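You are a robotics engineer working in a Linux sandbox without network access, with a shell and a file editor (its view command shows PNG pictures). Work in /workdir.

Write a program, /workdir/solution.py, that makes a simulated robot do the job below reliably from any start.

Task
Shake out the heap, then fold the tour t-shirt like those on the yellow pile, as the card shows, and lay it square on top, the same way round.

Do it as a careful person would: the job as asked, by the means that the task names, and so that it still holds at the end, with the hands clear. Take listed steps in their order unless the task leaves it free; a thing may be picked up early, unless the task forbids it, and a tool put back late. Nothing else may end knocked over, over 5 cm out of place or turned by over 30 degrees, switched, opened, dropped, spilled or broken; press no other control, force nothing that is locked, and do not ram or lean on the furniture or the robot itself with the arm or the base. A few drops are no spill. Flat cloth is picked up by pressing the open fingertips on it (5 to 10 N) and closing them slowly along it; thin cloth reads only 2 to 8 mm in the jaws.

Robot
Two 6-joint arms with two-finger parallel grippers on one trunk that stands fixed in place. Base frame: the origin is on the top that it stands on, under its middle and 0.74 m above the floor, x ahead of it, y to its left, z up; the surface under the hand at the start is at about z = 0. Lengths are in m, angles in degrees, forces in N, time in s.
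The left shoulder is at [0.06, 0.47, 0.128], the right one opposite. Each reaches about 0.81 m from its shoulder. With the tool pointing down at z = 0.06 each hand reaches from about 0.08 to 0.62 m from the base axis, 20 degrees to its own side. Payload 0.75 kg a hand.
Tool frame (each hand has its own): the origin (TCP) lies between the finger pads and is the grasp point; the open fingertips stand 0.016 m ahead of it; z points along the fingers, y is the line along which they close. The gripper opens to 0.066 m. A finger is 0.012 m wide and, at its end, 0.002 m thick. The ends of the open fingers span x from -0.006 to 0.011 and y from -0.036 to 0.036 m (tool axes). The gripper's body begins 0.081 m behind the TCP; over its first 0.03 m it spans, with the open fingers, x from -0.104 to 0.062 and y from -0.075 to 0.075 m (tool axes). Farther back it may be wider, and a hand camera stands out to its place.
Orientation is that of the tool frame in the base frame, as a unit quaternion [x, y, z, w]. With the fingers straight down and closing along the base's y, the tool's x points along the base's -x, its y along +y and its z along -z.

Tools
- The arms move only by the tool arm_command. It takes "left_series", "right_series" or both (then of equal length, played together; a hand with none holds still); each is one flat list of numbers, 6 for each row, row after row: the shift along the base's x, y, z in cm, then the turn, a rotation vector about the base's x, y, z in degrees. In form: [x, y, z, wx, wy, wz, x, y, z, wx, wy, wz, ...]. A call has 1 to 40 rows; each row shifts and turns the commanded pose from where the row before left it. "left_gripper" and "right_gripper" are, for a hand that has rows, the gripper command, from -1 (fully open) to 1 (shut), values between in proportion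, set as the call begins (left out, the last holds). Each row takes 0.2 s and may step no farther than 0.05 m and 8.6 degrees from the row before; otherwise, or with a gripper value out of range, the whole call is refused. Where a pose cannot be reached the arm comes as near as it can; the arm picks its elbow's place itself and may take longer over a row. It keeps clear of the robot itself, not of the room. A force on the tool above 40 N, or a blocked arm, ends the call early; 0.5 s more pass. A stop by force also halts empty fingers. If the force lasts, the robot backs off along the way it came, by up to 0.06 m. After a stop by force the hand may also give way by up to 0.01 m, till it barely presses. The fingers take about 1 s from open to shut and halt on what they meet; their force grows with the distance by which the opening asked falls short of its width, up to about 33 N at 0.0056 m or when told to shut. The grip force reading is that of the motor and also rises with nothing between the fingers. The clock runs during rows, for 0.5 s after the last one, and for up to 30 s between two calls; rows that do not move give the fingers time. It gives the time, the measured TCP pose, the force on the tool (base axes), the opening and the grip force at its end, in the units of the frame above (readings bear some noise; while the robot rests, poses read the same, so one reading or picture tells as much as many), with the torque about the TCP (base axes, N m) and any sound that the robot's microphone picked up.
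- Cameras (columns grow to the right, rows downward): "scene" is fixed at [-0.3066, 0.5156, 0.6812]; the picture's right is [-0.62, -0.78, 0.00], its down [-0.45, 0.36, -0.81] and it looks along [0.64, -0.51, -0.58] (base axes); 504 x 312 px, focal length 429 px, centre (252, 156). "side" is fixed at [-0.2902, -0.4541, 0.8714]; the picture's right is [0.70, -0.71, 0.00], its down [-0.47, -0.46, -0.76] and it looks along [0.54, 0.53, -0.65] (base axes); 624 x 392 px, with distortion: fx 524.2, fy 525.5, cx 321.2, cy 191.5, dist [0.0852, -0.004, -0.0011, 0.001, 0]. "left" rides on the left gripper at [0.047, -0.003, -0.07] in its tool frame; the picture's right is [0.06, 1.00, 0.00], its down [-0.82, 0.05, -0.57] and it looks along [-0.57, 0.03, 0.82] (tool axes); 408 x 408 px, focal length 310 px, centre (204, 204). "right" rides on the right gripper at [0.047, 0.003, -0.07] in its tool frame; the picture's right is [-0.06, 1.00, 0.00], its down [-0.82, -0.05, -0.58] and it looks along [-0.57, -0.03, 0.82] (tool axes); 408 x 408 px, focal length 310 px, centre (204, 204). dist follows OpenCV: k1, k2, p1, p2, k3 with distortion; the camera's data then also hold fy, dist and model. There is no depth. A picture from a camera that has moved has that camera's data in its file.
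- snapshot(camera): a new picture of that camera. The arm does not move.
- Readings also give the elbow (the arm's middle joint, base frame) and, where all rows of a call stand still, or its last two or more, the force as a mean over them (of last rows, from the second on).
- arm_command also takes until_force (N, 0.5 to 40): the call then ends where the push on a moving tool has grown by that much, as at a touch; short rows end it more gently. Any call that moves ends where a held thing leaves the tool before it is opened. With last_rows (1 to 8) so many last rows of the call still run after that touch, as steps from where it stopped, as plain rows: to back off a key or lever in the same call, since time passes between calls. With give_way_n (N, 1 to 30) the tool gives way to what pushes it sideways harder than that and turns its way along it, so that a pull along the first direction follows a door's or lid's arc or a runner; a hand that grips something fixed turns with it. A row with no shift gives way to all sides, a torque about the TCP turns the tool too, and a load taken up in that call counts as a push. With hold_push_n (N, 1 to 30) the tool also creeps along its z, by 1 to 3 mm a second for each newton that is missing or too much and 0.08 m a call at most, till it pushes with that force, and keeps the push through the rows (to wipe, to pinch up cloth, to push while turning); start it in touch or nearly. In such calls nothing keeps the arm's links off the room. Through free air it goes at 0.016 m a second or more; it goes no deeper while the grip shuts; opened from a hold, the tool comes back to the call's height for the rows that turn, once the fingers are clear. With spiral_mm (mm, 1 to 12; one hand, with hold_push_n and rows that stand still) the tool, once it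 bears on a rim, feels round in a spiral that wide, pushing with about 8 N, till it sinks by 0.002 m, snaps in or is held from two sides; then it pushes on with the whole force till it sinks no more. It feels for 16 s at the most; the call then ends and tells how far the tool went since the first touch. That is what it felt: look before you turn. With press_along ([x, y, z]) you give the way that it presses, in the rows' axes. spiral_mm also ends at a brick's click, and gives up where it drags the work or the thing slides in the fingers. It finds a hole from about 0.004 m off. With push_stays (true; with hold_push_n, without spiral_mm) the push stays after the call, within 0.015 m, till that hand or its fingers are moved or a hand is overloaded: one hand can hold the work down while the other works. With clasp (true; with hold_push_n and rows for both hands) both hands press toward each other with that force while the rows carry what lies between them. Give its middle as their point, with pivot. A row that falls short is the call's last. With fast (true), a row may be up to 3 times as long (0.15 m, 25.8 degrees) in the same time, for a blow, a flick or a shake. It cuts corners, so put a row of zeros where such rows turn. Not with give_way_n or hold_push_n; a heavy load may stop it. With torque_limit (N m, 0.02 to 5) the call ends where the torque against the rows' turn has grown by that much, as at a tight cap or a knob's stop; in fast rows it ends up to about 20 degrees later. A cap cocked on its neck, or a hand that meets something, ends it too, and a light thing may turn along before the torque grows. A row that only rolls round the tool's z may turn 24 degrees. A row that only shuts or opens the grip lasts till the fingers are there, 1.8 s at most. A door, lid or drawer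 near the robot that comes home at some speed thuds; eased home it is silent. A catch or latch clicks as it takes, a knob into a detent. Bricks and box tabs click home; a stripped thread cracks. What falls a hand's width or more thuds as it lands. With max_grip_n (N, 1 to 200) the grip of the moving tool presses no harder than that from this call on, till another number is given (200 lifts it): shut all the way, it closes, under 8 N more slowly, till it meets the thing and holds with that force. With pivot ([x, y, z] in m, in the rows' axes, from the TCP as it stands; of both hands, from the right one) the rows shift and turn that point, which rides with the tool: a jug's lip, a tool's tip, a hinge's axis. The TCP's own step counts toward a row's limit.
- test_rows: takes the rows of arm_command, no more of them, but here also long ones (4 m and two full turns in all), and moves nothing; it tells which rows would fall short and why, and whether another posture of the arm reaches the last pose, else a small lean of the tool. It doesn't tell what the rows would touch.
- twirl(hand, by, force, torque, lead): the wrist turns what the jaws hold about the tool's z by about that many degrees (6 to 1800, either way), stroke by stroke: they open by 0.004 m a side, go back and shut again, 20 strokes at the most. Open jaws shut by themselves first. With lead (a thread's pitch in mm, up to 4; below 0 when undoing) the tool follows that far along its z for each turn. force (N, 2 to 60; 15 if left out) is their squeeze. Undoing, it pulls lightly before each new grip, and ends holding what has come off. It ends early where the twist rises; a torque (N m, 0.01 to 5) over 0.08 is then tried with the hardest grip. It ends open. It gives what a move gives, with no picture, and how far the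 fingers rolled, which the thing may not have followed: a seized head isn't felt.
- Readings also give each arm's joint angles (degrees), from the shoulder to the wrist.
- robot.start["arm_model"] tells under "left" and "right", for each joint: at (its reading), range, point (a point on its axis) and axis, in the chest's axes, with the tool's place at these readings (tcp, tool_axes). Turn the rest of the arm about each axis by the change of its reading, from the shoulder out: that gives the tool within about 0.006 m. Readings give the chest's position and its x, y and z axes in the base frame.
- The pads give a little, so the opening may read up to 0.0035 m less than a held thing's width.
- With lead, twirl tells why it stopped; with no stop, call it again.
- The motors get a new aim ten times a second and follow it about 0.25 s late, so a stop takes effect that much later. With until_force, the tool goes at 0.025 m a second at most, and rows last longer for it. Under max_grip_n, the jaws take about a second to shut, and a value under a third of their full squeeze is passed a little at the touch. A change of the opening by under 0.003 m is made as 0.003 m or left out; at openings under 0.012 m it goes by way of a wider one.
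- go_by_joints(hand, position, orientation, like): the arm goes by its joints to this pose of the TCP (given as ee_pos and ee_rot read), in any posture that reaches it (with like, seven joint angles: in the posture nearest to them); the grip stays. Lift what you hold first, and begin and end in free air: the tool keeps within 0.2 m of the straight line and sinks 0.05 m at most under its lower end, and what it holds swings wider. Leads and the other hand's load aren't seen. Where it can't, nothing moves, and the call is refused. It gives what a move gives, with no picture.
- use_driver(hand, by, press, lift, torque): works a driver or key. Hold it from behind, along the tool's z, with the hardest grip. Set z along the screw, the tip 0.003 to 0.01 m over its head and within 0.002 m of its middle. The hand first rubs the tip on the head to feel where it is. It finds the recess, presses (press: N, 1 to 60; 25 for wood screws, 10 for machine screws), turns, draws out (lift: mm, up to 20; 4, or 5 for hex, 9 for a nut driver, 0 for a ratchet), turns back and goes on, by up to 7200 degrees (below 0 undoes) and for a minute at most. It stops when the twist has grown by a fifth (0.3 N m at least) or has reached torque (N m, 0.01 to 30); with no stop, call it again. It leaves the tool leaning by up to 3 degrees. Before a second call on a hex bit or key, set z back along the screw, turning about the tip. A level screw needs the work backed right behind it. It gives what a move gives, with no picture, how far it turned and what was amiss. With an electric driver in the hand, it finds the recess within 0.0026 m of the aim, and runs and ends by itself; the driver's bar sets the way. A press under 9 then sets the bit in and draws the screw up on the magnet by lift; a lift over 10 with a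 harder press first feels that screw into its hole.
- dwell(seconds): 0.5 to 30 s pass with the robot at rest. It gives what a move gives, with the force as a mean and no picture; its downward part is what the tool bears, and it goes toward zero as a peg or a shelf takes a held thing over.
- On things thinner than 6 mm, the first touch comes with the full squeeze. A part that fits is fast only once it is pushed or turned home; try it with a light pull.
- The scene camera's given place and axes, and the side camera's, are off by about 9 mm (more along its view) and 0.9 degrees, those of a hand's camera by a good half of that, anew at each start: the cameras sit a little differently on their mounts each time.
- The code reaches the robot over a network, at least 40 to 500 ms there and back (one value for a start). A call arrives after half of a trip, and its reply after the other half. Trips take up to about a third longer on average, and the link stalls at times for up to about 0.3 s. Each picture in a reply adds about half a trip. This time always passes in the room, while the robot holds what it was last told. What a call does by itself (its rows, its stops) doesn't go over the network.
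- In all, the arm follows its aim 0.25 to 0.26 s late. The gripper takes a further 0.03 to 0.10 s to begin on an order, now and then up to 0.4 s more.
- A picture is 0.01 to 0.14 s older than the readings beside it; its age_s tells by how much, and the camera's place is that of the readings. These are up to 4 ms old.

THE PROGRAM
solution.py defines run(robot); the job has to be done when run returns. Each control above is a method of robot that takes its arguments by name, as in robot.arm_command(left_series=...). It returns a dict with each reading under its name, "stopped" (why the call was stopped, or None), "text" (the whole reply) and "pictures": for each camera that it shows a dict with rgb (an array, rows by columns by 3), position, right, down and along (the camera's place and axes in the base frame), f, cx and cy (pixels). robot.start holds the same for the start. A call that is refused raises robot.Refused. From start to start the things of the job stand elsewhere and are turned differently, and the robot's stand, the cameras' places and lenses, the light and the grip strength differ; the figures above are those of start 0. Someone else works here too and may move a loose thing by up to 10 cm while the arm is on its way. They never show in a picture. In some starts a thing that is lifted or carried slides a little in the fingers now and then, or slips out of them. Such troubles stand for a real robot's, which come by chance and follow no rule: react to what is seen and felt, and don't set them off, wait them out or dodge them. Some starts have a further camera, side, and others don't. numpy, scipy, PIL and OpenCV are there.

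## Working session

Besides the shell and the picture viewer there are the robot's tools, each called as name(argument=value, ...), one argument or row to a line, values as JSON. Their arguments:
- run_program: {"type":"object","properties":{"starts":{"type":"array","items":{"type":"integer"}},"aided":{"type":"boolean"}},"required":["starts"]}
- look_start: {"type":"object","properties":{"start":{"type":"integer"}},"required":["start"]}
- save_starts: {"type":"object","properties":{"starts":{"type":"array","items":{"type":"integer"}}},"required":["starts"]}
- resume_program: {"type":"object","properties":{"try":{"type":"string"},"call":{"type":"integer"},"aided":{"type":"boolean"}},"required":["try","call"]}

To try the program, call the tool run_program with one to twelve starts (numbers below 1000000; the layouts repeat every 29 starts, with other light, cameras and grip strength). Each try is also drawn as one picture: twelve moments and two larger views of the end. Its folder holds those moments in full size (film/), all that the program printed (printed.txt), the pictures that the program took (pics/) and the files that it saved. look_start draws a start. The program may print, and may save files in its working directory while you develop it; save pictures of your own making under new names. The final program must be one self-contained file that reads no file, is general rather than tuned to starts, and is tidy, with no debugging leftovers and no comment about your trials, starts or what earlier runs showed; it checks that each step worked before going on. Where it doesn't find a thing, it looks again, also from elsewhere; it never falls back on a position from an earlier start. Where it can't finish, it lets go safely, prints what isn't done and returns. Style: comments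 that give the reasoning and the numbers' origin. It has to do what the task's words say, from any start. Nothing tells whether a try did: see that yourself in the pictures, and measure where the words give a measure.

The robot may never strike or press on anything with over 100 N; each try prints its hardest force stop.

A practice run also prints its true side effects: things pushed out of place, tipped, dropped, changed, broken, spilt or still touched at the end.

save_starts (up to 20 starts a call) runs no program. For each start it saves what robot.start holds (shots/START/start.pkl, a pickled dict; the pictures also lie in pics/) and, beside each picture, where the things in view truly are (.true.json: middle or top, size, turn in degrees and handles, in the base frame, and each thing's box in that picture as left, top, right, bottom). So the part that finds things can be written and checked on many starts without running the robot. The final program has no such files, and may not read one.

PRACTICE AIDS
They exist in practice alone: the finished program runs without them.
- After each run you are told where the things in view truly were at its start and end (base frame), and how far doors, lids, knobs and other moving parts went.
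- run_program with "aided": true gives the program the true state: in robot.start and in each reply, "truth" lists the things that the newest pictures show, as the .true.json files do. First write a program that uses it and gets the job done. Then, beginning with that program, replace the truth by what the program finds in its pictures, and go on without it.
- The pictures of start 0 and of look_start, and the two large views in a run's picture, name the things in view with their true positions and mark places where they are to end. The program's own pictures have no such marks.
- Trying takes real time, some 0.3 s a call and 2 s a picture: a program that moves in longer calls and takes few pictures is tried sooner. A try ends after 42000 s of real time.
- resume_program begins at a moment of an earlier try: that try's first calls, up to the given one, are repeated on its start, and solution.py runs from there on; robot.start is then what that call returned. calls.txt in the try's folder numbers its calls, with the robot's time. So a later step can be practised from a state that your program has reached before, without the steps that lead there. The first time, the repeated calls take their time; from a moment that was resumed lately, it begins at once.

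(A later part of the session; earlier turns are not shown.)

```bash
cd /workdir; cat src/10_kin.py src/20*.py src/30_arms.py
```

```text
import itertools

import cv2
import numpy as np
from scipy.spatial import cKDTree
from scipy.spatial.transform import Rotation

HANDS = ("left", "right")
OTHER = {"left": "right", "right": "left"}
UP = np.array([0.0, 0.0, 1.0])


class Trouble(Exception):
    """A step did not have the effect that it should have had."""


class Missed(Trouble):
    """A pinch did not take what it was meant to; the shirt still lies as it lay."""


# ---------------------------------------------------------------- geometry

def rx(deg):
    c, s = np.cos(np.radians(deg)), np.sin(np.radians(deg))
    return np.array([[1, 0, 0], [0, c, -s], [0, s, c]])


def ry(deg):
    c, s = np.cos(np.radians(deg)), np.sin(np.radians(deg))
    return np.array([[c, 0, s], [0, 1, 0], [-s, 0, c]])


def rz(deg):
    c, s = np.cos(np.radians(deg)), np.sin(np.radians(deg))
    return np.array([[c, -s, 0], [s, c, 0], [0, 0, 1]])


def turn(vector):
    """Rotation matrix of a rotation vector in degrees."""
    return cv2.Rodrigues(np.radians(np.asarray(vector, float)))[0]


def turn_vector(matrix):
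    return Rotation.from_matrix(matrix).as_rotvec(degrees=True)


def unit(v):
    v = np.asarray(v, float)
    return v / np.maximum(np.linalg.norm(v, axis=-1, keepdims=True), 1e-12)


def length(v):
    return np.linalg.norm(v, axis=-1)


def heading(v):
    return np.degrees(np.arctan2(v[1], v[0]))


def toward(deg):
    return rz(deg)[:2, 0]


def wrap(deg):
    return (deg + 180) % 360 - 180


def at(xy, z):
    return np.array([xy[0], xy[1], z], float)


# -------------------------------------------------------------- kinematics
# Link lengths, the upper arm's crank angle and the joint ranges are those of
# robot.start["arm_model"], less its third joint, which is locked. The elbow
# alone has less room than given there: it folds to 153 degrees.

SHOULDER = {"left": np.array([0.06, 0.47, 0.128]), "right": np.array([0.06, -0.47, 0.128])}
UPPER_ARM, FOREARM, HAND, CRANK = 0.3059, 0.300, 0.1997, 11.25
JOINT_LOW = np.array([-175.0, -104, 2, -175, -105, -175])
JOINT_HIGH = np.array([175.0, 70, 153, 175, 126, 175])
FLANGE = np.array([[0.0, 0, 1], [0, 1, 0], [-1, 0, 0]])
TIP = 0.016          # the fingertips stand this far ahead of the TCP
FULL_OPENING = 0.066


def links(hand, q):
    """Elbow, wrist, TCP and tool axes at the joint angles q (right-handed on both arms)."""
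    fore = rz(q[0]) @ ry(q[1] + q[2] - 90)
    elbow = SHOULDER[hand] + rz(q[0]) @ ry(q[1] + CRANK)[:, 2] * UPPER_ARM
    wrist = elbow + fore[:, 0] * FOREARM
    axes = fore @ rx(q[3]) @ ry(q[4]) @ rx(q[5]) @ FLANGE
    return elbow, wrist, wrist + axes[:, 2] * HAND, axes


def joints(hand, pos, axes):
    """Joint angles for a pose, elbow up and wrist bent forward; beyond reach, the arm is straight."""
    w = pos - axes[:, 2] * HAND - SHOULDER[hand]
    d = np.clip(length(w), 0.05, UPPER_ARM + FOREARM - 1e-6)
    raised = np.arccos((UPPER_ARM**2 + d * d - FOREARM**2) / (2 * UPPER_ARM * d))
    shoulder = np.degrees(np.arctan2(length(w[:2]), w[2]) - raised) - CRANK
    elbow = np.degrees(np.arccos((d * d - UPPER_ARM**2 - FOREARM**2) / (2 * UPPER_ARM * FOREARM))) + CRANK
    m = (rz(heading(w)) @ ry(shoulder + elbow - 90)).T @ axes @ FLANGE.T
    wrist = [np.arctan2(m[1, 0], -m[2, 0]), np.arccos(np.clip(m[0, 0], -1, 1)), np.arctan2(m[0, 1], m[0, 2])]
    return np.array([heading(w), shoulder, elbow, *np.degrees(wrist)])


# A pose is [x, y, z, out, side, roll]: the TCP, how far the fingers lean from straight down
# (away from the shoulder, and to the left of that) and their roll; at roll 0 they close across
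# the arm's own upright plane. Straight lines between such poses never wind the wrist up.

DOWN = ry(90) @ FLANGE
WRIST_REACH = UPPER_ARM + FOREARM - 0.018     # a quite straight elbow follows badly
WRIST_NEAR = 0.216      # with the elbow folded to 3 degrees from its stop


def place(point, out=0.0, side=0.0, roll=0.0):
    return np.r_[point, out, side, roll].astype(float)


def bearing(hand, point):
    return heading(np.asarray(point)[:2] - SHOULDER[hand][:2])


def axes_of(hand, pose):
    return rz(bearing(hand, pose)) @ turn((pose[4], -pose[3], 0)) @ DOWN @ rz(pose[5])


def pose_of(hand, pos, axes):
    local = rz(-bearing(hand, pos)) @ axes
    lean = unit(np.cross(-UP, local[:, 2])) * np.degrees(np.arccos(np.clip(-local[2, 2], -1, 1)))
    return place(pos, -lean[1], lean[0], heading((DOWN.T @ turn(-lean) @ local)[:, 0]))


def beyond(hand, pose, count=6):
    """How far a pose is out of reach in metres; a degree past the range of the first joints counts 1 mm."""
    axes = axes_of(hand, pose)
    q = joints(hand, pose[:3], axes)
    past = np.maximum(JOINT_LOW + 3 - q, q - JOINT_HIGH + 3)[:count].max()
    return max(length(pose[:3] - axes[:, 2] * HAND - SHOULDER[hand]) - WRIST_REACH, past / 1000, 0)


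def cramped(hand, pose):
    """Whether the fingers point out so far that the wrist is too near the shoulder, or nearly straight."""
    axes, outward = axes_of(hand, pose), pose[:3] - SHOULDER[hand]
    wrist, q = outward - axes[:, 2] * HAND, joints(hand, pose[:3], axes)
    return length(wrist) < WRIST_NEAR or wrist[:2] @ unit(outward[:2]) < 0.055 or q[4] * np.cos(np.radians(q[3])) < 18


def eased(hand, pose):
    """The pose, leaning as much out or in as its place calls for, rolled within range, or else drawn in."""
    pose = np.array(pose, float)
    while beyond(hand, pose, 5) > 0 and not cramped(hand, pose):
        pose[3] += 1
    while cramped(hand, pose) and pose[3] > -50:
        pose[3] -= 1
    rolled = pose[5] + wrap(joints(hand, pose[:3], axes_of(hand, pose))[5] - pose[5])
    pose[5] += np.clip(rolled, -170, 170) - rolled
    for _ in range(25):
        if beyond(hand, pose, 5) == 0:
            break
        pose[:3] -= 0.004 * unit(pose[:3] - axes_of(hand, pose)[:, 2] * HAND - SHOULDER[hand])
    return pose
# ----------------------------------------------------------------- cameras

# The hand cameras' nominal place and axes (right, down, along) in the tool frame.
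MOUNT = {hand: (np.array([0.047, -0.003 * s, -0.070]), rz(-3.46 * s) @ ry(-35.07) @ rz(90))
         for hand, s in (("left", 1), ("right", -1))}

# Maps of the table top: rows run toward -x, columns toward -y, over all that the hands reach.
CELL = 0.002
MAP_CORNER = np.array([0.76, 0.70])
MAP_SHAPE = (440, 640)


def map_xy(cells):
    """Table coordinates of map cells given as (column, row)."""
    return MAP_CORNER - CELL * np.asarray(cells, float)[..., ::-1]


def map_cell(xy):
    return ((MAP_CORNER - np.asarray(xy, float)[..., :2]) / CELL)[..., ::-1]


class Picture:
    """A picture without lens distortion, with the pose of its camera as given and as corrected."""

    def __init__(self, name, data, opening=FULL_OPENING):
        self.name, self.opening = name, opening
        # Pixel centres lie at whole numbers here, so the given centre moves by half a pixel.
        self.lens = np.array([[data["f"], 0, data["cx"] - 0.5],
                              [0, data.get("fy", data["f"]), data["cy"] - 0.5], [0, 0, 1]])
        self.rgb = np.ascontiguousarray(data["rgb"], dtype=np.uint8)
        if data.get("dist") is not None:
            self.rgb = cv2.undistort(self.rgb, self.lens, np.asarray(data["dist"], float))
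        u, _, vt = np.linalg.svd(np.column_stack([data["right"], data["down"], data["along"]]))
        self.given = np.asarray(data["position"], float), u @ vt
        self.pos, self.axes = self.given

    def project(self, points):
        p = (np.asarray(points) - self.pos) @ self.axes @ self.lens.T
        return p[..., :2] / np.maximum(p[..., 2:], 1e-4)

    def rays(self, pixels):
        p = (np.asarray(pixels, float) - self.lens[:2, 2]) / np.diag(self.lens)[:2]
        return p @ self.axes[:, :2].T + self.axes[:, 2]

    def on_plane(self, pixels, point=(0, 0, 0), normal=UP):
        d = self.rays(pixels)
        return self.pos + d * ((point - self.pos) @ normal / (d @ normal))[..., None]

    def onto(self, image, origin, column_step, row_step, shape):
        """The image as it falls on a plane in the room; nothing from behind the camera."""
        h = self.lens @ self.axes.T @ np.column_stack([column_step, row_step, origin - self.pos])
        out = cv2.warpPerspective(image, h, shape[::-1], flags=cv2.INTER_LINEAR | cv2.WARP_INVERSE_MAP)
        out[h[2, 0] * np.arange(shape[1]) + h[2, 1] * np.arange(shape[0])[:, None] + h[2, 2] < 0.02] = 0
        return out

    def on_map(self, image, z=0.0):
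        return self.onto(image, at(MAP_CORNER, z), (0, -CELL, 0), (-CELL, 0, 0), MAP_SHAPE)


def blur(image, sigma):
    return cv2.GaussianBlur(np.asarray(image, np.float32), (0, 0), sigma)


def disc(radius):
    return cv2.getStructuringElement(cv2.MORPH_ELLIPSE, (2 * radius + 1, 2 * radius + 1))


def grow(mask, radius):
    return cv2.dilate(mask.astype(np.uint8), disc(radius)) > 0


def shrink(mask, radius):
    return cv2.erode(mask.astype(np.uint8), disc(radius)) > 0


def grain(picture):
    """The wood's grain as a map of even contrast, and where bare wood is seen."""
    top = picture.on_map(picture.rgb).astype(np.float32) + 1
    soft = blur(top, 1)
    saturation = 1 - soft[..., 2] / soft[..., 0]
    # Robot, card and floor are grey; of the rest, the wood is the least saturated large part.
    wood = (saturation > 0.25) & (soft[..., 0] > 50)
    if wood.any():
        wood &= abs(saturation - np.percentile(saturation[wood], 35)) < 0.1
    wood = shrink(wood, 3).astype(np.float32)
    shade = np.log(top[..., 1] + top[..., 2] + top[..., 0]) * wood
    band = (blur(shade, 0.9) / (blur(wood, 0.9) + 1e-3) - blur(shade, 4) / (blur(wood, 4) + 1e-3)) * wood
    return band / np.sqrt(cv2.blur(band * band, (27, 27)) + 1e-5), wood


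def grain_matches(first, second, search, most=40, half=24):
    """Table points in two grain maps that show the same patch of wood, search cells apart at most."""
    shared = cv2.blur(first[1] * second[1], (2 * half, 2 * half))
    edge = half + search
    spots = np.argwhere(shared[edge:-edge:half, edge:-edge:half] > 0.75) * half + edge
    found = []
    for r, c in spots[np.linspace(0, len(spots) - 1, min(most, len(spots))).astype(int)]:
        score = cv2.matchTemplate(second[0][r - edge:r + edge, c - edge:c + edge],
                                  first[0][r - half:r + half, c - half:c + half], cv2.TM_CCOEFF_NORMED)
        i, j = np.unravel_index(score.argmax(), score.shape)
        if score[i, j] > 0.5 and 0 < min(i, j) and max(i, j) < 2 * search:
            peak = [0.5 * (s[0] - s[2]) / (s[0] - 2 * s[1] + s[2] - 1e-9)
                    for s in (score[i, j - 1:j + 2], score[i - 1:i + 2, j])]
            found.append([at(map_xy((c, r)), 0), at(map_xy(np.array([c + j, r + i]) - search + peak), 0)])
    return np.array(found).reshape(-1, 2, 3)


def table_point_slopes(picture, pixels):
    """Table points under pixels, and their change with the camera's shift (m) and turn (degrees)."""
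    points = picture.on_plane(pixels)
    arm = points - picture.pos
    moved = np.concatenate([np.broadcast_to(np.eye(3), (len(arm), 3, 3)),
                            np.radians(np.cross(np.eye(3), arm[:, None]))], axis=1)
    slopes = moved[..., :2] - moved[..., 2:] * (arm[:, None, :2] / arm[:, None, 2:])
    return points[:, :2], slopes.transpose(0, 2, 1)


def fingertip_pixels(pictures):
    """For each open finger, the innermost column and the topmost row of its dark outline."""
    red = np.median([p.rgb[..., 0] for p in pictures], axis=0).astype(np.float32)
    # Open fingers come in from both sides at mid height and leave the middle free.
    level = (np.median(red[100:180, 140:270]) + np.median(red[190:230, np.r_[15:45, 363:393]])) / 2
    parts = cv2.connectedComponents((cv2.resize(red, None, fx=4, fy=4) < level).astype(np.uint8))[1]
    found = []
    for sign, column in ((1, 30), (-1, 378)):
        v, u = (np.array(np.nonzero(parts == parts[4 * 205, 4 * column])) + 0.5) / 4 - 0.5
        found += [sign * np.sort(sign * u)[-20:].mean(), np.sort(v)[:20].mean()]
    return np.array(found)


class Calibration:
    """What is off in the arms' readings and the cameras' mounts, found from the wood's grain.

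    All cameras see the same table top, so all their maps of it have to agree. The
    unknowns of an arm are its joints' zeros, a shift of the whole arm and its
    camera's mount; those of a fixed camera are its shift and turn. Their spreads (degrees
    and metres) follow the tolerances in the robot's description.
    """
    ARM_SPREAD = np.r_[0.4, 0.25, 0.25, 2.5, 1.5, 1.5, [0.0015] * 3, [0.005] * 3, [0.4] * 3]
    FIXED_SPREAD = np.r_[[0.007] * 3, [0.7] * 3]
    PLAY = np.r_[[0.0005] * 3, [0.1] * 3]     # what is left over in any one hand picture

    def __init__(self, names):
        self.errors = {n: np.zeros(len(self.ARM_SPREAD) if n in HANDS else 6) for n in names}

    def true_tool(self, hand, pos, axes, e=None):
        """Where the tool truly is when it reads pos and axes."""
        e = self.errors[hand] if e is None else e
        q = joints(hand, pos, axes)
        true_pos, true_axes = links(hand, q + e[:6])[2:]
        return pos + true_pos - links(hand, q)[2] + e[6:9], true_axes

    def reading_for(self, hand, pos, axes):
        """What the tool has to read in order to be truly at pos and axes."""
        read_pos, read_axes = pos, axes
        for _ in range(2):
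            got_pos, got_axes = self.true_tool(hand, read_pos, read_axes)
            read_pos, read_axes = read_pos + pos - got_pos, axes @ got_axes.T @ read_axes
        return read_pos, read_axes

    def mount(self, hand, e=None):
        e = self.errors[hand] if e is None else e
        return MOUNT[hand][0] + e[9:12], turn(e[12:]) @ MOUNT[hand][1]

    def camera(self, picture, e=None):
        e = self.errors[picture.name] if e is None else e
        pos, axes = picture.given
        if picture.name not in HANDS:
            return pos + e[:3], turn(e[3:]) @ axes
        tool = axes @ MOUNT[picture.name][1].T
        pos, tool = self.true_tool(picture.name, pos - tool @ MOUNT[picture.name][0], tool, e)
        offset, axes = self.mount(picture.name, e)
        return pos + tool @ offset, tool @ axes

    def correct(self, picture):
        picture.pos, picture.axes = self.camera(picture)
        return picture

    def tip_pixels(self, picture, e):
        """What fingertip_pixels should give: the two corners of each finger's 12 mm wide end."""
        offset, axes = self.mount(picture.name, e)
        corners = np.array([[x, y * FULL_OPENING / 2, TIP] for y in (-1, 1) for x in (-0.004, 0.008)])
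        p = (corners - offset) @ axes @ picture.lens.T
        return p[[0, 1, 2, 3], [0, 1, 0, 1]] / p[:, 2]

    def fit(self, pictures):
        """Adjust all unknowns to the pictures; returns the number of matches and their median miss."""
        tips = {h: fingertip_pixels([p for p in pictures if p.name == h]) for h in HANDS}
        play = np.zeros((len(pictures), 6))
        # 6 degrees seen from 0.4 m are 21 cells; once roughly fitted, a short search is safer.
        for search in (22, 6):
            maps = [grain(p) for p in pictures]
            pairs = []
            for i, first in enumerate(pictures):
                for j, second in enumerate(pictures[:i]):
                    m = grain_matches(maps[i], maps[j], search)
                    if len(m) > 2:
                        pairs.append((i, first.project(m[:, 0]), j, second.project(m[:, 1])))
            if not pairs:
                return 0, np.inf
            for tolerance in np.geomspace(search * CELL / 2, 0.001, 5):
                misses = self.improve(pictures, pairs, tips, play, tolerance)
        return len(misses), float(np.median(misses))

    def improve(self, pictures, pairs, tips, play, tolerance):
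        """One Gauss-Newton step, in which matches that miss by more than the tolerance count little."""
        names, n = list(self.errors), 6 * len(pictures)
        ends = n + np.cumsum([len(self.errors[k]) for k in names])
        part = {k: slice(end - len(self.errors[k]), end) for k, end in zip(names, ends)}
        spread = np.concatenate([self.PLAY * (1 if p.name in HANDS else 0.01) for p in pictures]
                                + [self.ARM_SPREAD if k in HANDS else self.FIXED_SPREAD for k in names])
        chain = np.eye(n, len(spread)) * spread    # camera poses by unknowns, in units of their spread
        for i, p in enumerate(pictures):
            pos, axes = self.camera(p)
            moved = [self.camera(p, self.errors[p.name] + d) for d in np.diag(0.1 * spread[part[p.name]])]
            chain[6 * i:6 * i + 6, part[p.name]] = 10 * np.hstack(
                [[m[0] - pos for m in moved], turn_vector([m[1] @ axes.T for m in moved])]).T
        normal, pull, misses = np.zeros((n, n)), np.zeros(n), []
        for i, first, j, second in pairs:
            (a, da), (b, db) = table_point_slopes(pictures[i], first), table_point_slopes(pictures[j], second)
            misses += list(length(a - b))
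            weight = 1 / np.hypot(tolerance, length(a - b))
            slopes = (np.concatenate([da, -db], axis=2) * weight[:, None, None]).reshape(-1, 12)
            index = np.r_[6 * i:6 * i + 6, 6 * j:6 * j + 6]
            normal[np.ix_(index, index)] += slopes.T @ slopes
            pull[index] += slopes.T @ ((a - b) * weight[:, None]).ravel()
        state = np.concatenate([play.ravel()] + [self.errors[k] for k in names]) / spread
        normal, pull = chain.T @ normal @ chain + np.eye(len(state)), chain.T @ pull + state
        for hand in HANDS:
            p, e = next(p for p in pictures if p.name == hand), self.errors[hand]
            now = self.tip_pixels(p, e)
            slopes = 10 * np.array([self.tip_pixels(p, e + d) - now for d in np.diag(0.1 * self.ARM_SPREAD)]).T
            if abs(now - tips[hand]).max() < 60:    # farther off than any mount: not the fingers
                normal[part[hand], part[hand]] += slopes.T @ slopes / 4
                pull[part[hand]] += slopes.T @ (now - tips[hand]) / 4
        state = (state - np.linalg.solve(normal, pull)) * spread
        play[:] = state[:n].reshape(-1, 6)
        self.errors = {k: state[part[k]] for k in names}
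        for p, rest in zip(pictures, play):
            pos, axes = self.camera(p)
            p.pos, p.axes = pos + rest[:3], turn(rest[3:]) @ axes
        return misses
# -------------------------------------------------------------------- room

class Room:
    """What the arms have to keep clear of: card, pile, table, the cameras' post and each other."""
    MARGIN = 0.012
    # Balls (x, y, z, radius in tool axes) that fill the gripper's extents as described.
    GRIPPER = np.array([[0, -0.053, -0.098, 0.022], [0, 0.053, -0.098, 0.022], [0.037, 0, -0.1, 0.025],
                        [-0.078, 0, -0.103, 0.027], [-0.04, 0, -0.108, 0.03], [0, 0, -0.115, 0.037],
                        [0, 0, -0.16, 0.037], [0, -0.035, -0.045, 0.016], [0, 0.035, -0.045, 0.016]])
    POST, POST_FOOT, ARM_FOOT = 0.025, 0.05, 0.095      # radii
    # Small steps of a pose that count alike: leaning is preferred to leaving the place.
    STEPS = np.diag([0.0005, 0.0005, 0, 1, 1, 0])[[0, 1, 3, 4]]

    def __init__(self, solid=((9.0, 9.0, 0.0),)):
        self.solid = cKDTree(solid)

    def balls(self, hand, pose):
        axes = axes_of(hand, pose)
        elbow, wrist = links(hand, joints(hand, pose[:3], axes))[:2]
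        return (np.vstack([pose[:3] + self.GRIPPER[:, :3] @ axes.T, np.linspace(wrist, elbow, 10)]),
                np.r_[self.GRIPPER[:, 3], np.full(10, 0.035)])

    def gap(self, poses):
        """The least clearance of one or both arms; the fingertips themselves may touch."""
        balls = {h: self.balls(h, p) for h, p in poses.items()}
        gaps = []
        for hand, (points, radii) in balls.items():
            post = length(points[:, :2]) - np.where(points[:, 2] < 0.08, self.POST_FOOT, self.POST)
            foot = np.where(points[:, 2] < 0.19, length(points[:, :2] - SHOULDER[hand][:2]) - self.ARM_FOOT, 1)
            gaps.append((np.min([post, foot, points[:, 2], self.solid.query(points)[0]], axis=0) - radii).min())
        return min(*gaps, self.between(*balls.values()))

    @staticmethod
    def between(first, second=None):
        return (length(first[0][:, None] - second[0]) - first[1][:, None] - second[1]).min() if second else np.inf

    def cleared(self, poses, movable):
        """The poses, with those of the movable hands leaned and shifted till they are in reach and clear."""
        poses = {h: eased(h, p) if h in movable else p for h, p in poses.items()}
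        for _ in range(12):
            gap = self.gap(poses)
            if gap > self.MARGIN - 0.002:
                break
            gains = np.array([[self.gap({**poses, h: eased(h, poses[h] + s)}) - gap for s in self.STEPS]
                              for h in movable])
            if not gains.any():
                break
            steps = gains * min((self.MARGIN - gap) / (gains**2).sum(), 8 / abs(gains).max())
            poses.update({h: eased(h, poses[h] + s @ self.STEPS) for h, s in zip(movable, steps)})
        return poses


# -------------------------------------------------------------------- arms

ROW = 0.2                           # seconds
PLAIN_ROW, FAST_ROW = (0.049, 8.4), (0.147, 25.0)     # a little under the limits of a row
BRISK, CALM, GENTLE = 0.45, 0.24, 0.12    # speeds in m/s


class Arms:
    """Both arms, with the poses that they were last sent to, all in true (calibrated) terms."""

    def __init__(self, robot):
        self.robot, self.reply = robot, robot.start
        self.calibration = Calibration(set(robot.start["pictures"]) | set(HANDS))
        self.room = Room()
        self.opening = {h: robot.start[h + "_width"] for h in HANDS}
        self.aim, self.pose = {}, {}
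        self.take_readings()

    def take_readings(self):
        """After a stop the robot aims at where its hands are, and so must the next rows."""
        self.aim = {h: (np.array(self.reply[h + "_ee_pos"], float),
                        Rotation.from_quat(self.reply[h + "_ee_rot"]).as_matrix()) for h in HANDS}
        self.update_poses()

    def update_poses(self):
        self.pose = {h: pose_of(h, *self.calibration.true_tool(h, *self.aim[h])) for h in HANDS}

    def width(self, hand):
        return self.reply[hand + "_width"]

    def holds(self, hand):
        """Empty shut jaws read 0, and cloth in them 2 mm or more."""
        return self.opening[hand] == 0 and self.width(hand) > 0.0007

    def move(self):
        return Move(self)

    def play(self, paths, openings):
        """Run one row for each pose of the paths; returns why the robot stopped, if it did."""
        moving = [h for h in HANDS if h in openings or np.ptp(paths[h], axis=0).any()]
        aims = {h: [self.aim[h]] + [self.calibration.reading_for(h, p[:3], axes_of(h, p)) for p in paths[h][1:]]
                for h in moving or HANDS}
        rows = np.array([[np.r_[b[0] - a[0], turn_vector(b[1] @ a[1].T)] for a, b in zip(aim, aim[1:])]
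                         for aim in aims.values()])
        steps = np.stack([length(rows[..., :3]), length(rows[..., 3:])], axis=-1).max(axis=0)
        options = {"fast": True} if (steps > PLAIN_ROW).any() else {}
        parts = np.maximum(np.ceil((steps / FAST_ROW).max(axis=1)), 1).astype(int)
        rows = np.repeat(rows / parts[:, None], parts, axis=1) * [100, 100, 100, 1, 1, 1]
        options.update({h + "_gripper": 1 - 2 * w / FULL_OPENING for h, w in openings.items()})
        self.opening.update(openings)
        text = ""
        for first in range(0, rows.shape[1], 40):
            series = {h + "_series": r[first:first + 40].ravel().round(4).tolist() for h, r in zip(aims, rows)}
            self.reply = self.robot.arm_command(**series, **options)
            text += self.reply["text"]
            if self.reply["stopped"]:
                self.take_readings()
                return self.reply["stopped"]
        for hand in aims:
            self.aim[hand], self.pose[hand] = aims[hand][-1], paths[hand][-1]
            if hand + " hand out of reach" in text:
                self.anchor(hand)
        return None

    def anchor(self, hand):
        """A row that falls short shifts all that follow it; a move by joints sets the aim right again."""
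        pos, axes = self.aim[hand]
        try:
            self.reply = self.robot.go_by_joints(
                hand=hand, position=pos.tolist(), orientation=Rotation.from_matrix(axes).as_quat().tolist(),
                like=list(self.reply[hand + "_joint angles"]))
        except self.robot.Refused:
            self.take_readings()


class Move:
    """Legs of a movement of both hands, gathered so that they run without a halt between them."""

    def __init__(self, arms):
        self.arms = arms
        self.paths = {h: [arms.pose[h]] for h in HANDS}
        self.last = dict(arms.pose)

    def to(self, goals, speed=BRISK, rows=None):
        """A straight leg to a pose, or to a point with the fingers as they are, for each hand named."""
        room, named = self.arms.room, list(goals)
        self.last.update({h: np.r_[g, self.last[h][len(g):]] for h, g in goals.items()})
        first = {h: path[-1] for h, path in self.paths.items()}
        final = room.cleared({**first, **{h: self.last[h] for h in named}}, named)
        steps = {h: final[h] - first[h] for h in HANDS}
        if rows is None:
            rows = max(int(np.ceil(max(length(s[:3]) / (speed * ROW), length(s[3:]) / 21, 0.1)))
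                       for s in steps.values())
        for k in range(1, rows + 1):
            poses = room.cleared({h: first[h] + steps[h] * k / rows for h in HANDS}, named)
            for hand in HANDS:
                self.paths[hand].append(poses[hand])
        return self

    def straight(self, goals, rows):
        """A leg to poses that are known to be in reach and clear, which are kept to exactly."""
        for hand, path in self.paths.items():
            path += list(np.linspace(path[-1], goals.get(hand, path[-1]), rows + 1)[1:])
        self.last.update(goals)
        return self

    def by(self, shift, hands=HANDS, speed=BRISK, rows=None):
        return self.to({h: self.last[h][:3] + shift for h in hands}, speed, rows)

    def wait(self, seconds):
        for path in self.paths.values():
            path += [path[-1]] * round(seconds / ROW)
        return self

    def run(self, openings=None):
        return self.arms.play(self.paths, openings or {})


def fingertips(axes, opening):
    """The corners of both fingers' ends, from the TCP."""
    return np.array([[x, y * opening / 2, TIP] for x in (-0.004, 0.008) for y in (-1, 1)]) @ axes.T


def touching(hand, point, axes, opening):
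    """The pose with the middle between the fingertips over a point and the lowest of them at its height."""
    tips = fingertips(axes, opening)
    return pose_of(hand, point - at(tips.mean(axis=0), tips[:, 2].min()), axes)


def raised(poses, height):
    return {h: p + [0, 0, height, 0, 0, 0] for h, p in poses.items()}


def viewing(hand, point, target, roll):
    """The pose at point, near the roll given, that shows the target just clear of the fingertips."""
    offset, camera = MOUNT[hand]
    axes = axes_of(hand, place(point, roll=roll))
    for _ in range(3):
        sight = unit(target - point - axes @ offset)
        axes = turn(np.degrees(np.cross(axes @ camera @ unit((0, -0.2, 1)), sight))) @ axes
    pose = pose_of(hand, point, axes)
    pose[5] = roll
    return pose
```

```bash
cd /workdir; cat src/40_see.py src/50_table.py
```

```text
# ------------------------------------------------------------------ seeing

GRID = map_xy(np.indices(MAP_SHAPE)[::-1].transpose(1, 2, 0))     # table coordinates of all map cells
NORMAL_WEIGHT = 0.015     # when outlines are compared, 10 degrees between them count as 2.6 mm


def yellowness(rgb):
    """Log of green over blue, which shade leaves alone: grey 0, wood near 0.4, the shirts over 0.7."""
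    soft = blur(rgb, 0.7) + 6
    return np.log(soft[..., 1] / soft[..., 2])


def polygon(corners):
    mask = np.zeros(MAP_SHAPE, np.uint8)
    cv2.fillPoly(mask, [np.round(map_cell(corners) * 16).astype(np.int32)], 1, shift=4)
    return mask > 0


def patches(mask):
    """The connected parts of a mask with their holes filled, largest first."""
    outlines = cv2.findContours(mask.astype(np.uint8), cv2.RETR_EXTERNAL, cv2.CHAIN_APPROX_NONE)[0]
    return [cv2.drawContours(np.zeros(mask.shape, np.uint8), [c], 0, 1, -1) > 0
            for c in sorted(outlines, key=cv2.contourArea, reverse=True)[:6] if cv2.contourArea(c) > 12]


def area(mask):
    return mask.sum() * CELL**2


def distance_to(mask):
    return cv2.distanceTransform((~mask).astype(np.uint8), cv2.DIST_L2, 5) * CELL


def sample(image, xy):
    """A map's values at table points."""
    cells = np.clip(np.round(map_cell(xy)).astype(int), 0, np.subtract(MAP_SHAPE[::-1], 1))
    return image[cells[..., 1], cells[..., 0]]


class Eyes:
    """Takes pictures and tells cloth from wood in them."""

    def __init__(self, arms):
        self.arms = arms
        self.fixed = [n for n in arms.robot.start["pictures"] if n not in HANDS]
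        self.wood = {}

    def snap(self, *names):
        shots = [Picture(n, self.arms.robot.snapshot(camera=n)["pictures"][n]) for n in names]
        return [self.arms.calibration.correct(p) for p in shots]

    def learn_wood(self, pictures):
        """Each camera has its own colour cast: take the commonest tint within the arms' reach."""
        near = length(GRID - (0.3, 0.0)) < 0.33
        for name in {p.name for p in pictures}:
            tints = np.concatenate([p.on_map(yellowness(p.rgb))[near] for p in pictures if p.name == name])
            counts, edges = np.histogram(tints, np.arange(0.24, 0.6, 0.02))
            self.wood[name] = edges[counts.argmax()] + 0.01

    def excess(self, picture):
        return yellowness(picture.rgb) - self.wood[picture.name]

    def top(self, pictures, z=0.003):
        return Top([(p, self.excess(p)) for p in pictures], z)

    def prints(self, picture, z):
        """Pixels of the round prints in a picture: holes in the yellow that are 8 cm across."""
        outlines, nesting = cv2.findContours((self.excess(picture) > 0.1).astype(np.uint8),
                                             cv2.RETR_CCOMP, cv2.CHAIN_APPROX_NONE)
        found = []
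        for k, outline in enumerate(outlines):
            if nesting[0, k, 3] >= 0 and len(outline) > 30:
                rim = picture.on_plane(outline[:, 0], UP * z)[:, :2].astype(np.float32)
                centre, radius = cv2.minEnclosingCircle(rim)
                if 0.03 < radius < 0.055 and cv2.contourArea(rim) > 0.65 * np.pi * radius**2:
                    moments = cv2.moments(rim)
                    found.append(picture.project(at((moments["m10"], moments["m01"]), 0) / moments["m00"] + UP * z))
        return found


class Top:
    """The table from above, put together from pictures as if all in them lay at the height z."""

    def __init__(self, views, z):
        total, tint = np.full(MAP_SHAPE, 1e-6, np.float32), np.zeros(MAP_SHAPE, np.float32)
        self.rgb = np.zeros(MAP_SHAPE + (3,), np.float32)
        self.bare = np.zeros(MAP_SHAPE, bool)
        for picture, excess in views:
            # Robot, card and print are greyer than wood; their blurred rims would pass for wood.
            clear = picture.on_map(shrink(excess > -0.11, 3).astype(np.float32), z) > 0.99
            here = picture.on_map(excess, z)
            self.bare |= clear & (here < 0.1)
            # The steepest view counts by far the most, as it shifts raised cloth the least.
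            weight = clear * np.exp(-5 * length(GRID - picture.pos[:2]) / picture.pos[2]).astype(np.float32)
            total += weight
            tint += weight * here
            self.rgb += weight[..., None] * picture.on_map(picture.rgb, z)
        self.seen = total > 2e-6
        self.rgb /= total[..., None]
        self.bare = grow(shrink(self.bare, 1), 1)
        self.yellow = (tint / total > 0.19) & ~self.bare     # halfway between wood and cloth

    def cloth_at(self, xy):
        for mask in patches(self.yellow):
            if sample(mask, xy):
                return Patch(mask, self)
        raise Trouble("no cloth is seen round the print")


class Patch:
    """A piece of cloth seen from above: its mask, and its outline with the outward normals."""

    def __init__(self, mask, top):
        self.mask, self.top = mask, top
        found = cv2.findContours(mask.astype(np.uint8), cv2.RETR_EXTERNAL, cv2.CHAIN_APPROX_NONE)[0]
        cells = max(found, key=len)[:, 0]
        self.outline = map_xy(cells)
        normals = unit(sample(np.dstack(np.gradient(blur(mask, 2))), self.outline))
        # Where something hides the cloth, the mask's outline is not the cloth's edge.
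        true = sample(grow(top.bare, 3), self.outline)
        self.edge, self.normals = (self.outline + normals * CELL / 2)[true], normals[true]
        self.points = GRID[mask]
        self.centre = self.points.mean(axis=0)
        self.search = cKDTree(np.c_[self.edge, NORMAL_WEIGHT * self.normals])

    def tip_toward(self, direction, near=None, within=np.inf):
        """The point that sticks out farthest in a direction, of those near a place."""
        points = self.outline if near is None else self.outline[length(self.outline - near) < within]
        return points[np.argmax(points @ direction)] if len(points) else None

    def farthest_from(self, xy):
        return self.outline[np.argmax(length(self.outline - xy))]

    def nearest_to(self, xy):
        return self.outline[np.argmin(length(self.outline - xy))]

    def outward_at(self, tip):
        """The heading in which a corner points."""
        near = length(self.points - tip)
        return heading(tip - self.points[near < near.min() + 0.05].mean(axis=0))

    def squareness(self, tip):
        """1 for a square corner, less for a bunched or a blunt one; its rounded tip makes 90 degrees look like 98."""
        ring = np.array([toward(a) for a in range(0, 360, 4)])
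        angles = np.array([4 * sample(self.mask, tip + r * ring).sum() for r in (0.025, 0.05)])
        return (np.minimum(angles, 98) / np.maximum(angles, 98)).min()


class Lie:
    """How a flat thing lies: its origin and the heading of its v axis; u runs to the right of v."""

    def __init__(self, origin, way):
        self.origin, self.way = np.asarray(origin, float), way
        self.axes = rz(way - 90)[:2, :2]

    def place(self, uv):
        return self.origin + np.asarray(uv) @ self.axes.T

    def local(self, xy):
        return (np.asarray(xy) - self.origin) @ self.axes


class Outline:
    """Points of a flat thing's edge with their outward normals, in its own axes."""

    def __init__(self, points, normals):
        self.points, self.normals = np.array(points), np.array(normals)

    def misses(self, lie, patch):
        """For each point of the outline, how far the nearest edge point is, and which it is."""
        return patch.search.query(np.c_[lie.place(self.points), NORMAL_WEIGHT * self.normals @ lie.axes.T])

    def agreement(self, lie, patch):
        """For each point of the outline, from 0 to 1 how well the patch's edge follows it."""
        return np.exp(-(self.misses(lie, patch)[0] / 0.008)**2)

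    def refined(self, lie, patch, tolerances=(0.02, 0.014, 0.01, 0.01, 0.008, 0.008)):
        """The lie, moved step by step onto the parts of the edge that are near."""
        for tolerance in tolerances:
            miss, nearest = self.misses(lie, patch)
            weight = np.exp(-(miss / tolerance)**2)
            slopes = np.c_[self.normals, (self.points[:, ::-1] * (-1, 1) * self.normals).sum(axis=1)]
            off = ((lie.local(patch.edge[nearest]) - self.points) * self.normals).sum(axis=1)
            step = np.linalg.solve(slopes.T * weight @ slopes + np.diag([1, 1, 0.02]), slopes.T * weight @ off)
            lie = Lie(lie.place(step[:2]), lie.way + np.degrees(step[2]))
        return lie


class Shape(Outline):
    """A symmetric outline, given by the corners of its right half from the bottom up."""
    SPACING = 0.005

    def __init__(self, half):
        self.corners = np.vstack([half, np.array(half)[::-1] * (-1, 1)])
        points, normals, telling = [], [], []
        for a, b in zip(self.corners, np.roll(self.corners, -1, axis=0)):
            n = max(round(length(b - a) / self.SPACING), 1)
            points += [a + (b - a) * (k + 0.5) / n for k in range(n)]
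            normals += [unit((b - a)[::-1] * (1, -1))] * n
            telling += [min(np.sqrt(20 / n), 1)] * n      # any fold could pass for a long straight side
        super().__init__(points, normals)
        self.telling = np.array(telling)

    def matched(self, lie, patch, weights=1.0):
        """The length of outline that the patch's edge follows."""
        return (weights * self.agreement(lie, patch)).sum() * self.SPACING

    def likeness(self, lie, patch):
        """What speaks for a lie, less what speaks against it: a part folded over stays inside the outline."""
        outside = distance_to(polygon(lie.place(self.corners)))[patch.mask]
        return self.matched(lie, patch, self.telling) - 15 * area(outside > 0.012) - 1.5 * outside.max()

    def fitted(self, patch, ways):
        """The lie, of about these headings, that matches most of the edge.

        Each edge point votes for where the shape's middle would be if it were
        a point of the shape with the same normal.
        """
        middle, found = self.points.mean(axis=0), []
        points, normals = patch.edge[::3], patch.normals[::3]
        bins = np.arange(-0.24, 0.241, 0.008)
        for way in ways:
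            axes = Lie((0, 0), way).axes
            i, j = np.nonzero(normals @ axes @ self.normals.T > 0.97)
            votes = points[i] - (self.points[j] - middle) @ axes.T - patch.centre
            counts = blur(np.histogram2d(*votes.T, bins=(bins, bins), weights=self.telling[j])[0], 0.7)
            peak = bins[list(np.unravel_index(counts.argmax(), counts.shape))] + 0.004
            found.append((counts.max(), Lie(patch.centre + peak - axes @ middle, way)))
        best = [self.refined(lie, patch) for _, lie in sorted(found, key=lambda f: -f[0])[:30]]
        return max(best, key=lambda lie: self.likeness(lie, patch))


class Oblong:
    """A folded shirt seen from above, measured along its own middle line; its origin is its lower end."""

    def __init__(self, patch, way):
        self.patch, self.lie = patch, Lie(patch.centre, way)
        for _ in range(3):
            u, v = self.lie.local(patch.points).T
            low, high = np.percentile(v, (0.3, 99.7))
            self.length = high - low + CELL
            # The ends are left out: the corners of hem and shoulders are rounded or slant.
            self.stations = np.linspace(0.1, 0.9, 9) * (self.length - 0.04) + 0.02
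            sides = np.array([np.percentile(u[abs(v - low - s) < 0.008], (0, 100)) for s in self.stations])
            slope, middle = np.polyfit(self.stations, sides.mean(axis=1), 1)
            self.lie = Lie(self.lie.place((middle, low - CELL / 2)), self.lie.way - np.degrees(np.arctan(slope)))
        self.widths = sides[:, 1] - sides[:, 0] + CELL

    def ends_at(self, across):
        """Where the cloth begins and ends along a line that lies so far from the middle line."""
        u, v = self.lie.local(self.patch.points).T
        near = abs(u - across)
        return np.percentile(v[near < near.min() + 0.008], (0, 100)) + (-CELL / 2, CELL / 2)
# ---------------------------------------------------------- shirt and table

# The flat shirt in metres, as measured from above: u across from the middle, v up from the hem.
HEM, SLEEVE, SEAM = np.array([0.168, 0.0]), np.array([0.271, 0.365]), np.array([0.165, 0.437])
SHIRT_LENGTH = 0.472
COLLAR = [(0.063, SHIRT_LENGTH), (0.025, 0.459)]
SHIRT = Shape([HEM, (0.168, 0.285), (0.218, 0.272), SLEEVE, SEAM, *COLLAR])
PRINT = np.array([0.0, 0.318])


class Pile:
    """The folded shirts: how the top one lies (v toward its collar), its size and its height."""

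    def __init__(self, eyes, pictures):
        self.label = self.find_label(eyes, pictures)
        self.height = self.label[2]
        patch = eyes.top(pictures, self.height).cloth_at(self.label)
        centre, sides, angle = cv2.minAreaRect(patch.outline.astype(np.float32))
        # The print sits toward the fold, away from the collar.
        quarter = max(range(4), key=lambda k: toward(angle + 90 * k) @ (centre - self.label[:2]))
        self.length, self.width = sides[quarter % 2], sides[1 - quarter % 2]
        if not 0.8 * SHIRT_LENGTH < 2 * self.length < 1.2 * SHIRT_LENGTH:
            raise Trouble("the pile is not seen whole")
        # The corners are rounded, so the sides lie some 3 mm inside the rectangle round them.
        u, v = self.width / 2 - 0.004, self.length / 2 - 0.003
        self.lie = Shape([(u, -v), (u, v)]).refined(Lie(centre, angle + 90 * quarter), patch)

    @staticmethod
    def find_label(eyes, pictures):
        """The point, 1.5 to 12 cm above the table, at which most sight lines to a print meet."""
        lines = [(p.pos, unit(p.rays(pixel))) for p in pictures for pixel in eyes.prints(p, 0.04)]
        origins, rays = np.reshape(lines, (-1, 2, 3)).transpose(1, 0, 2)
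        across = np.eye(3) - rays[:, :, None] * rays[:, None]

        def meeting(used):
            return np.linalg.solve(across[used].sum(axis=0), np.einsum("kij,kj->i", across[used], origins[used]))

        points = [meeting([i, j]) for i in range(len(rays)) for j in range(i) if rays[i] @ rays[j] < 0.98]
        groups = [length(np.einsum("kij,kj->ki", across, p - origins)) < 0.005 for p in points if 0.015 < p[2] < 0.12]
        if max(map(sum, groups), default=0) < 2:
            raise Trouble("the pile is not found")
        return meeting(max(groups, key=sum))

    def mask(self, margin):
        return polygon(self.lie.place(np.array([[1, 1], [1, -1], [-1, -1], [-1, 1]])
                                      * (self.width / 2 + margin, self.length / 2 + margin)))


class Table:
    """Where the table is free, and the place on it at which the shirt can lie flat."""

    def __init__(self, pile, top):
        self.pile = pile
        free = top.seen.copy()
        for mask in patches(top.yellow):
            free |= mask
        free = shrink(grow(free, 6), 4) & ~pile.mask(0.006)
        self.space = distance_to(~free) - distance_to(free)
        # What hides the wood beyond the work area is the card, which leans back by 20 degrees.
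        card = ~free & ~pile.mask(0.02) & (GRID[..., 0] > 0.4) & (abs(GRID[..., 1]) < 0.4)
        foot = GRID[::4, ::4][card[::4, ::4]]
        self.room = Room([at(p + (0.34 * z, 0), z) for z in np.arange(0, 0.28, 0.018) for p in foot]
                         + [at(p, pile.height) for p in GRID[::4, ::4][pile.mask(0)[::4, ::4]]])
        self.layout = self.find_layout()

    def find_layout(self):
        """The hem goes toward the right arm, which has to reach its corners, the sleeves to the left arm."""
        origins = np.mgrid[0.16:0.36:0.005, -0.12:0.1:0.005].reshape(2, -1).T
        found = []
        for way in range(74, 107, 4):
            points = origins[:, None] + Lie((0, 0), way).place(SHIRT.points[::2])
            spare = sample(self.space, points).min(axis=1)
            worth = np.minimum(spare, 0.025) + 0.2 * np.minimum(spare, 0.05) - 0.1 * origins[:, 1] - abs(way - 92) / 3000
            found.append((worth.max(), Lie(origins[worth.argmax()], way)))
        return max(found, key=lambda f: f[0])[1]
```

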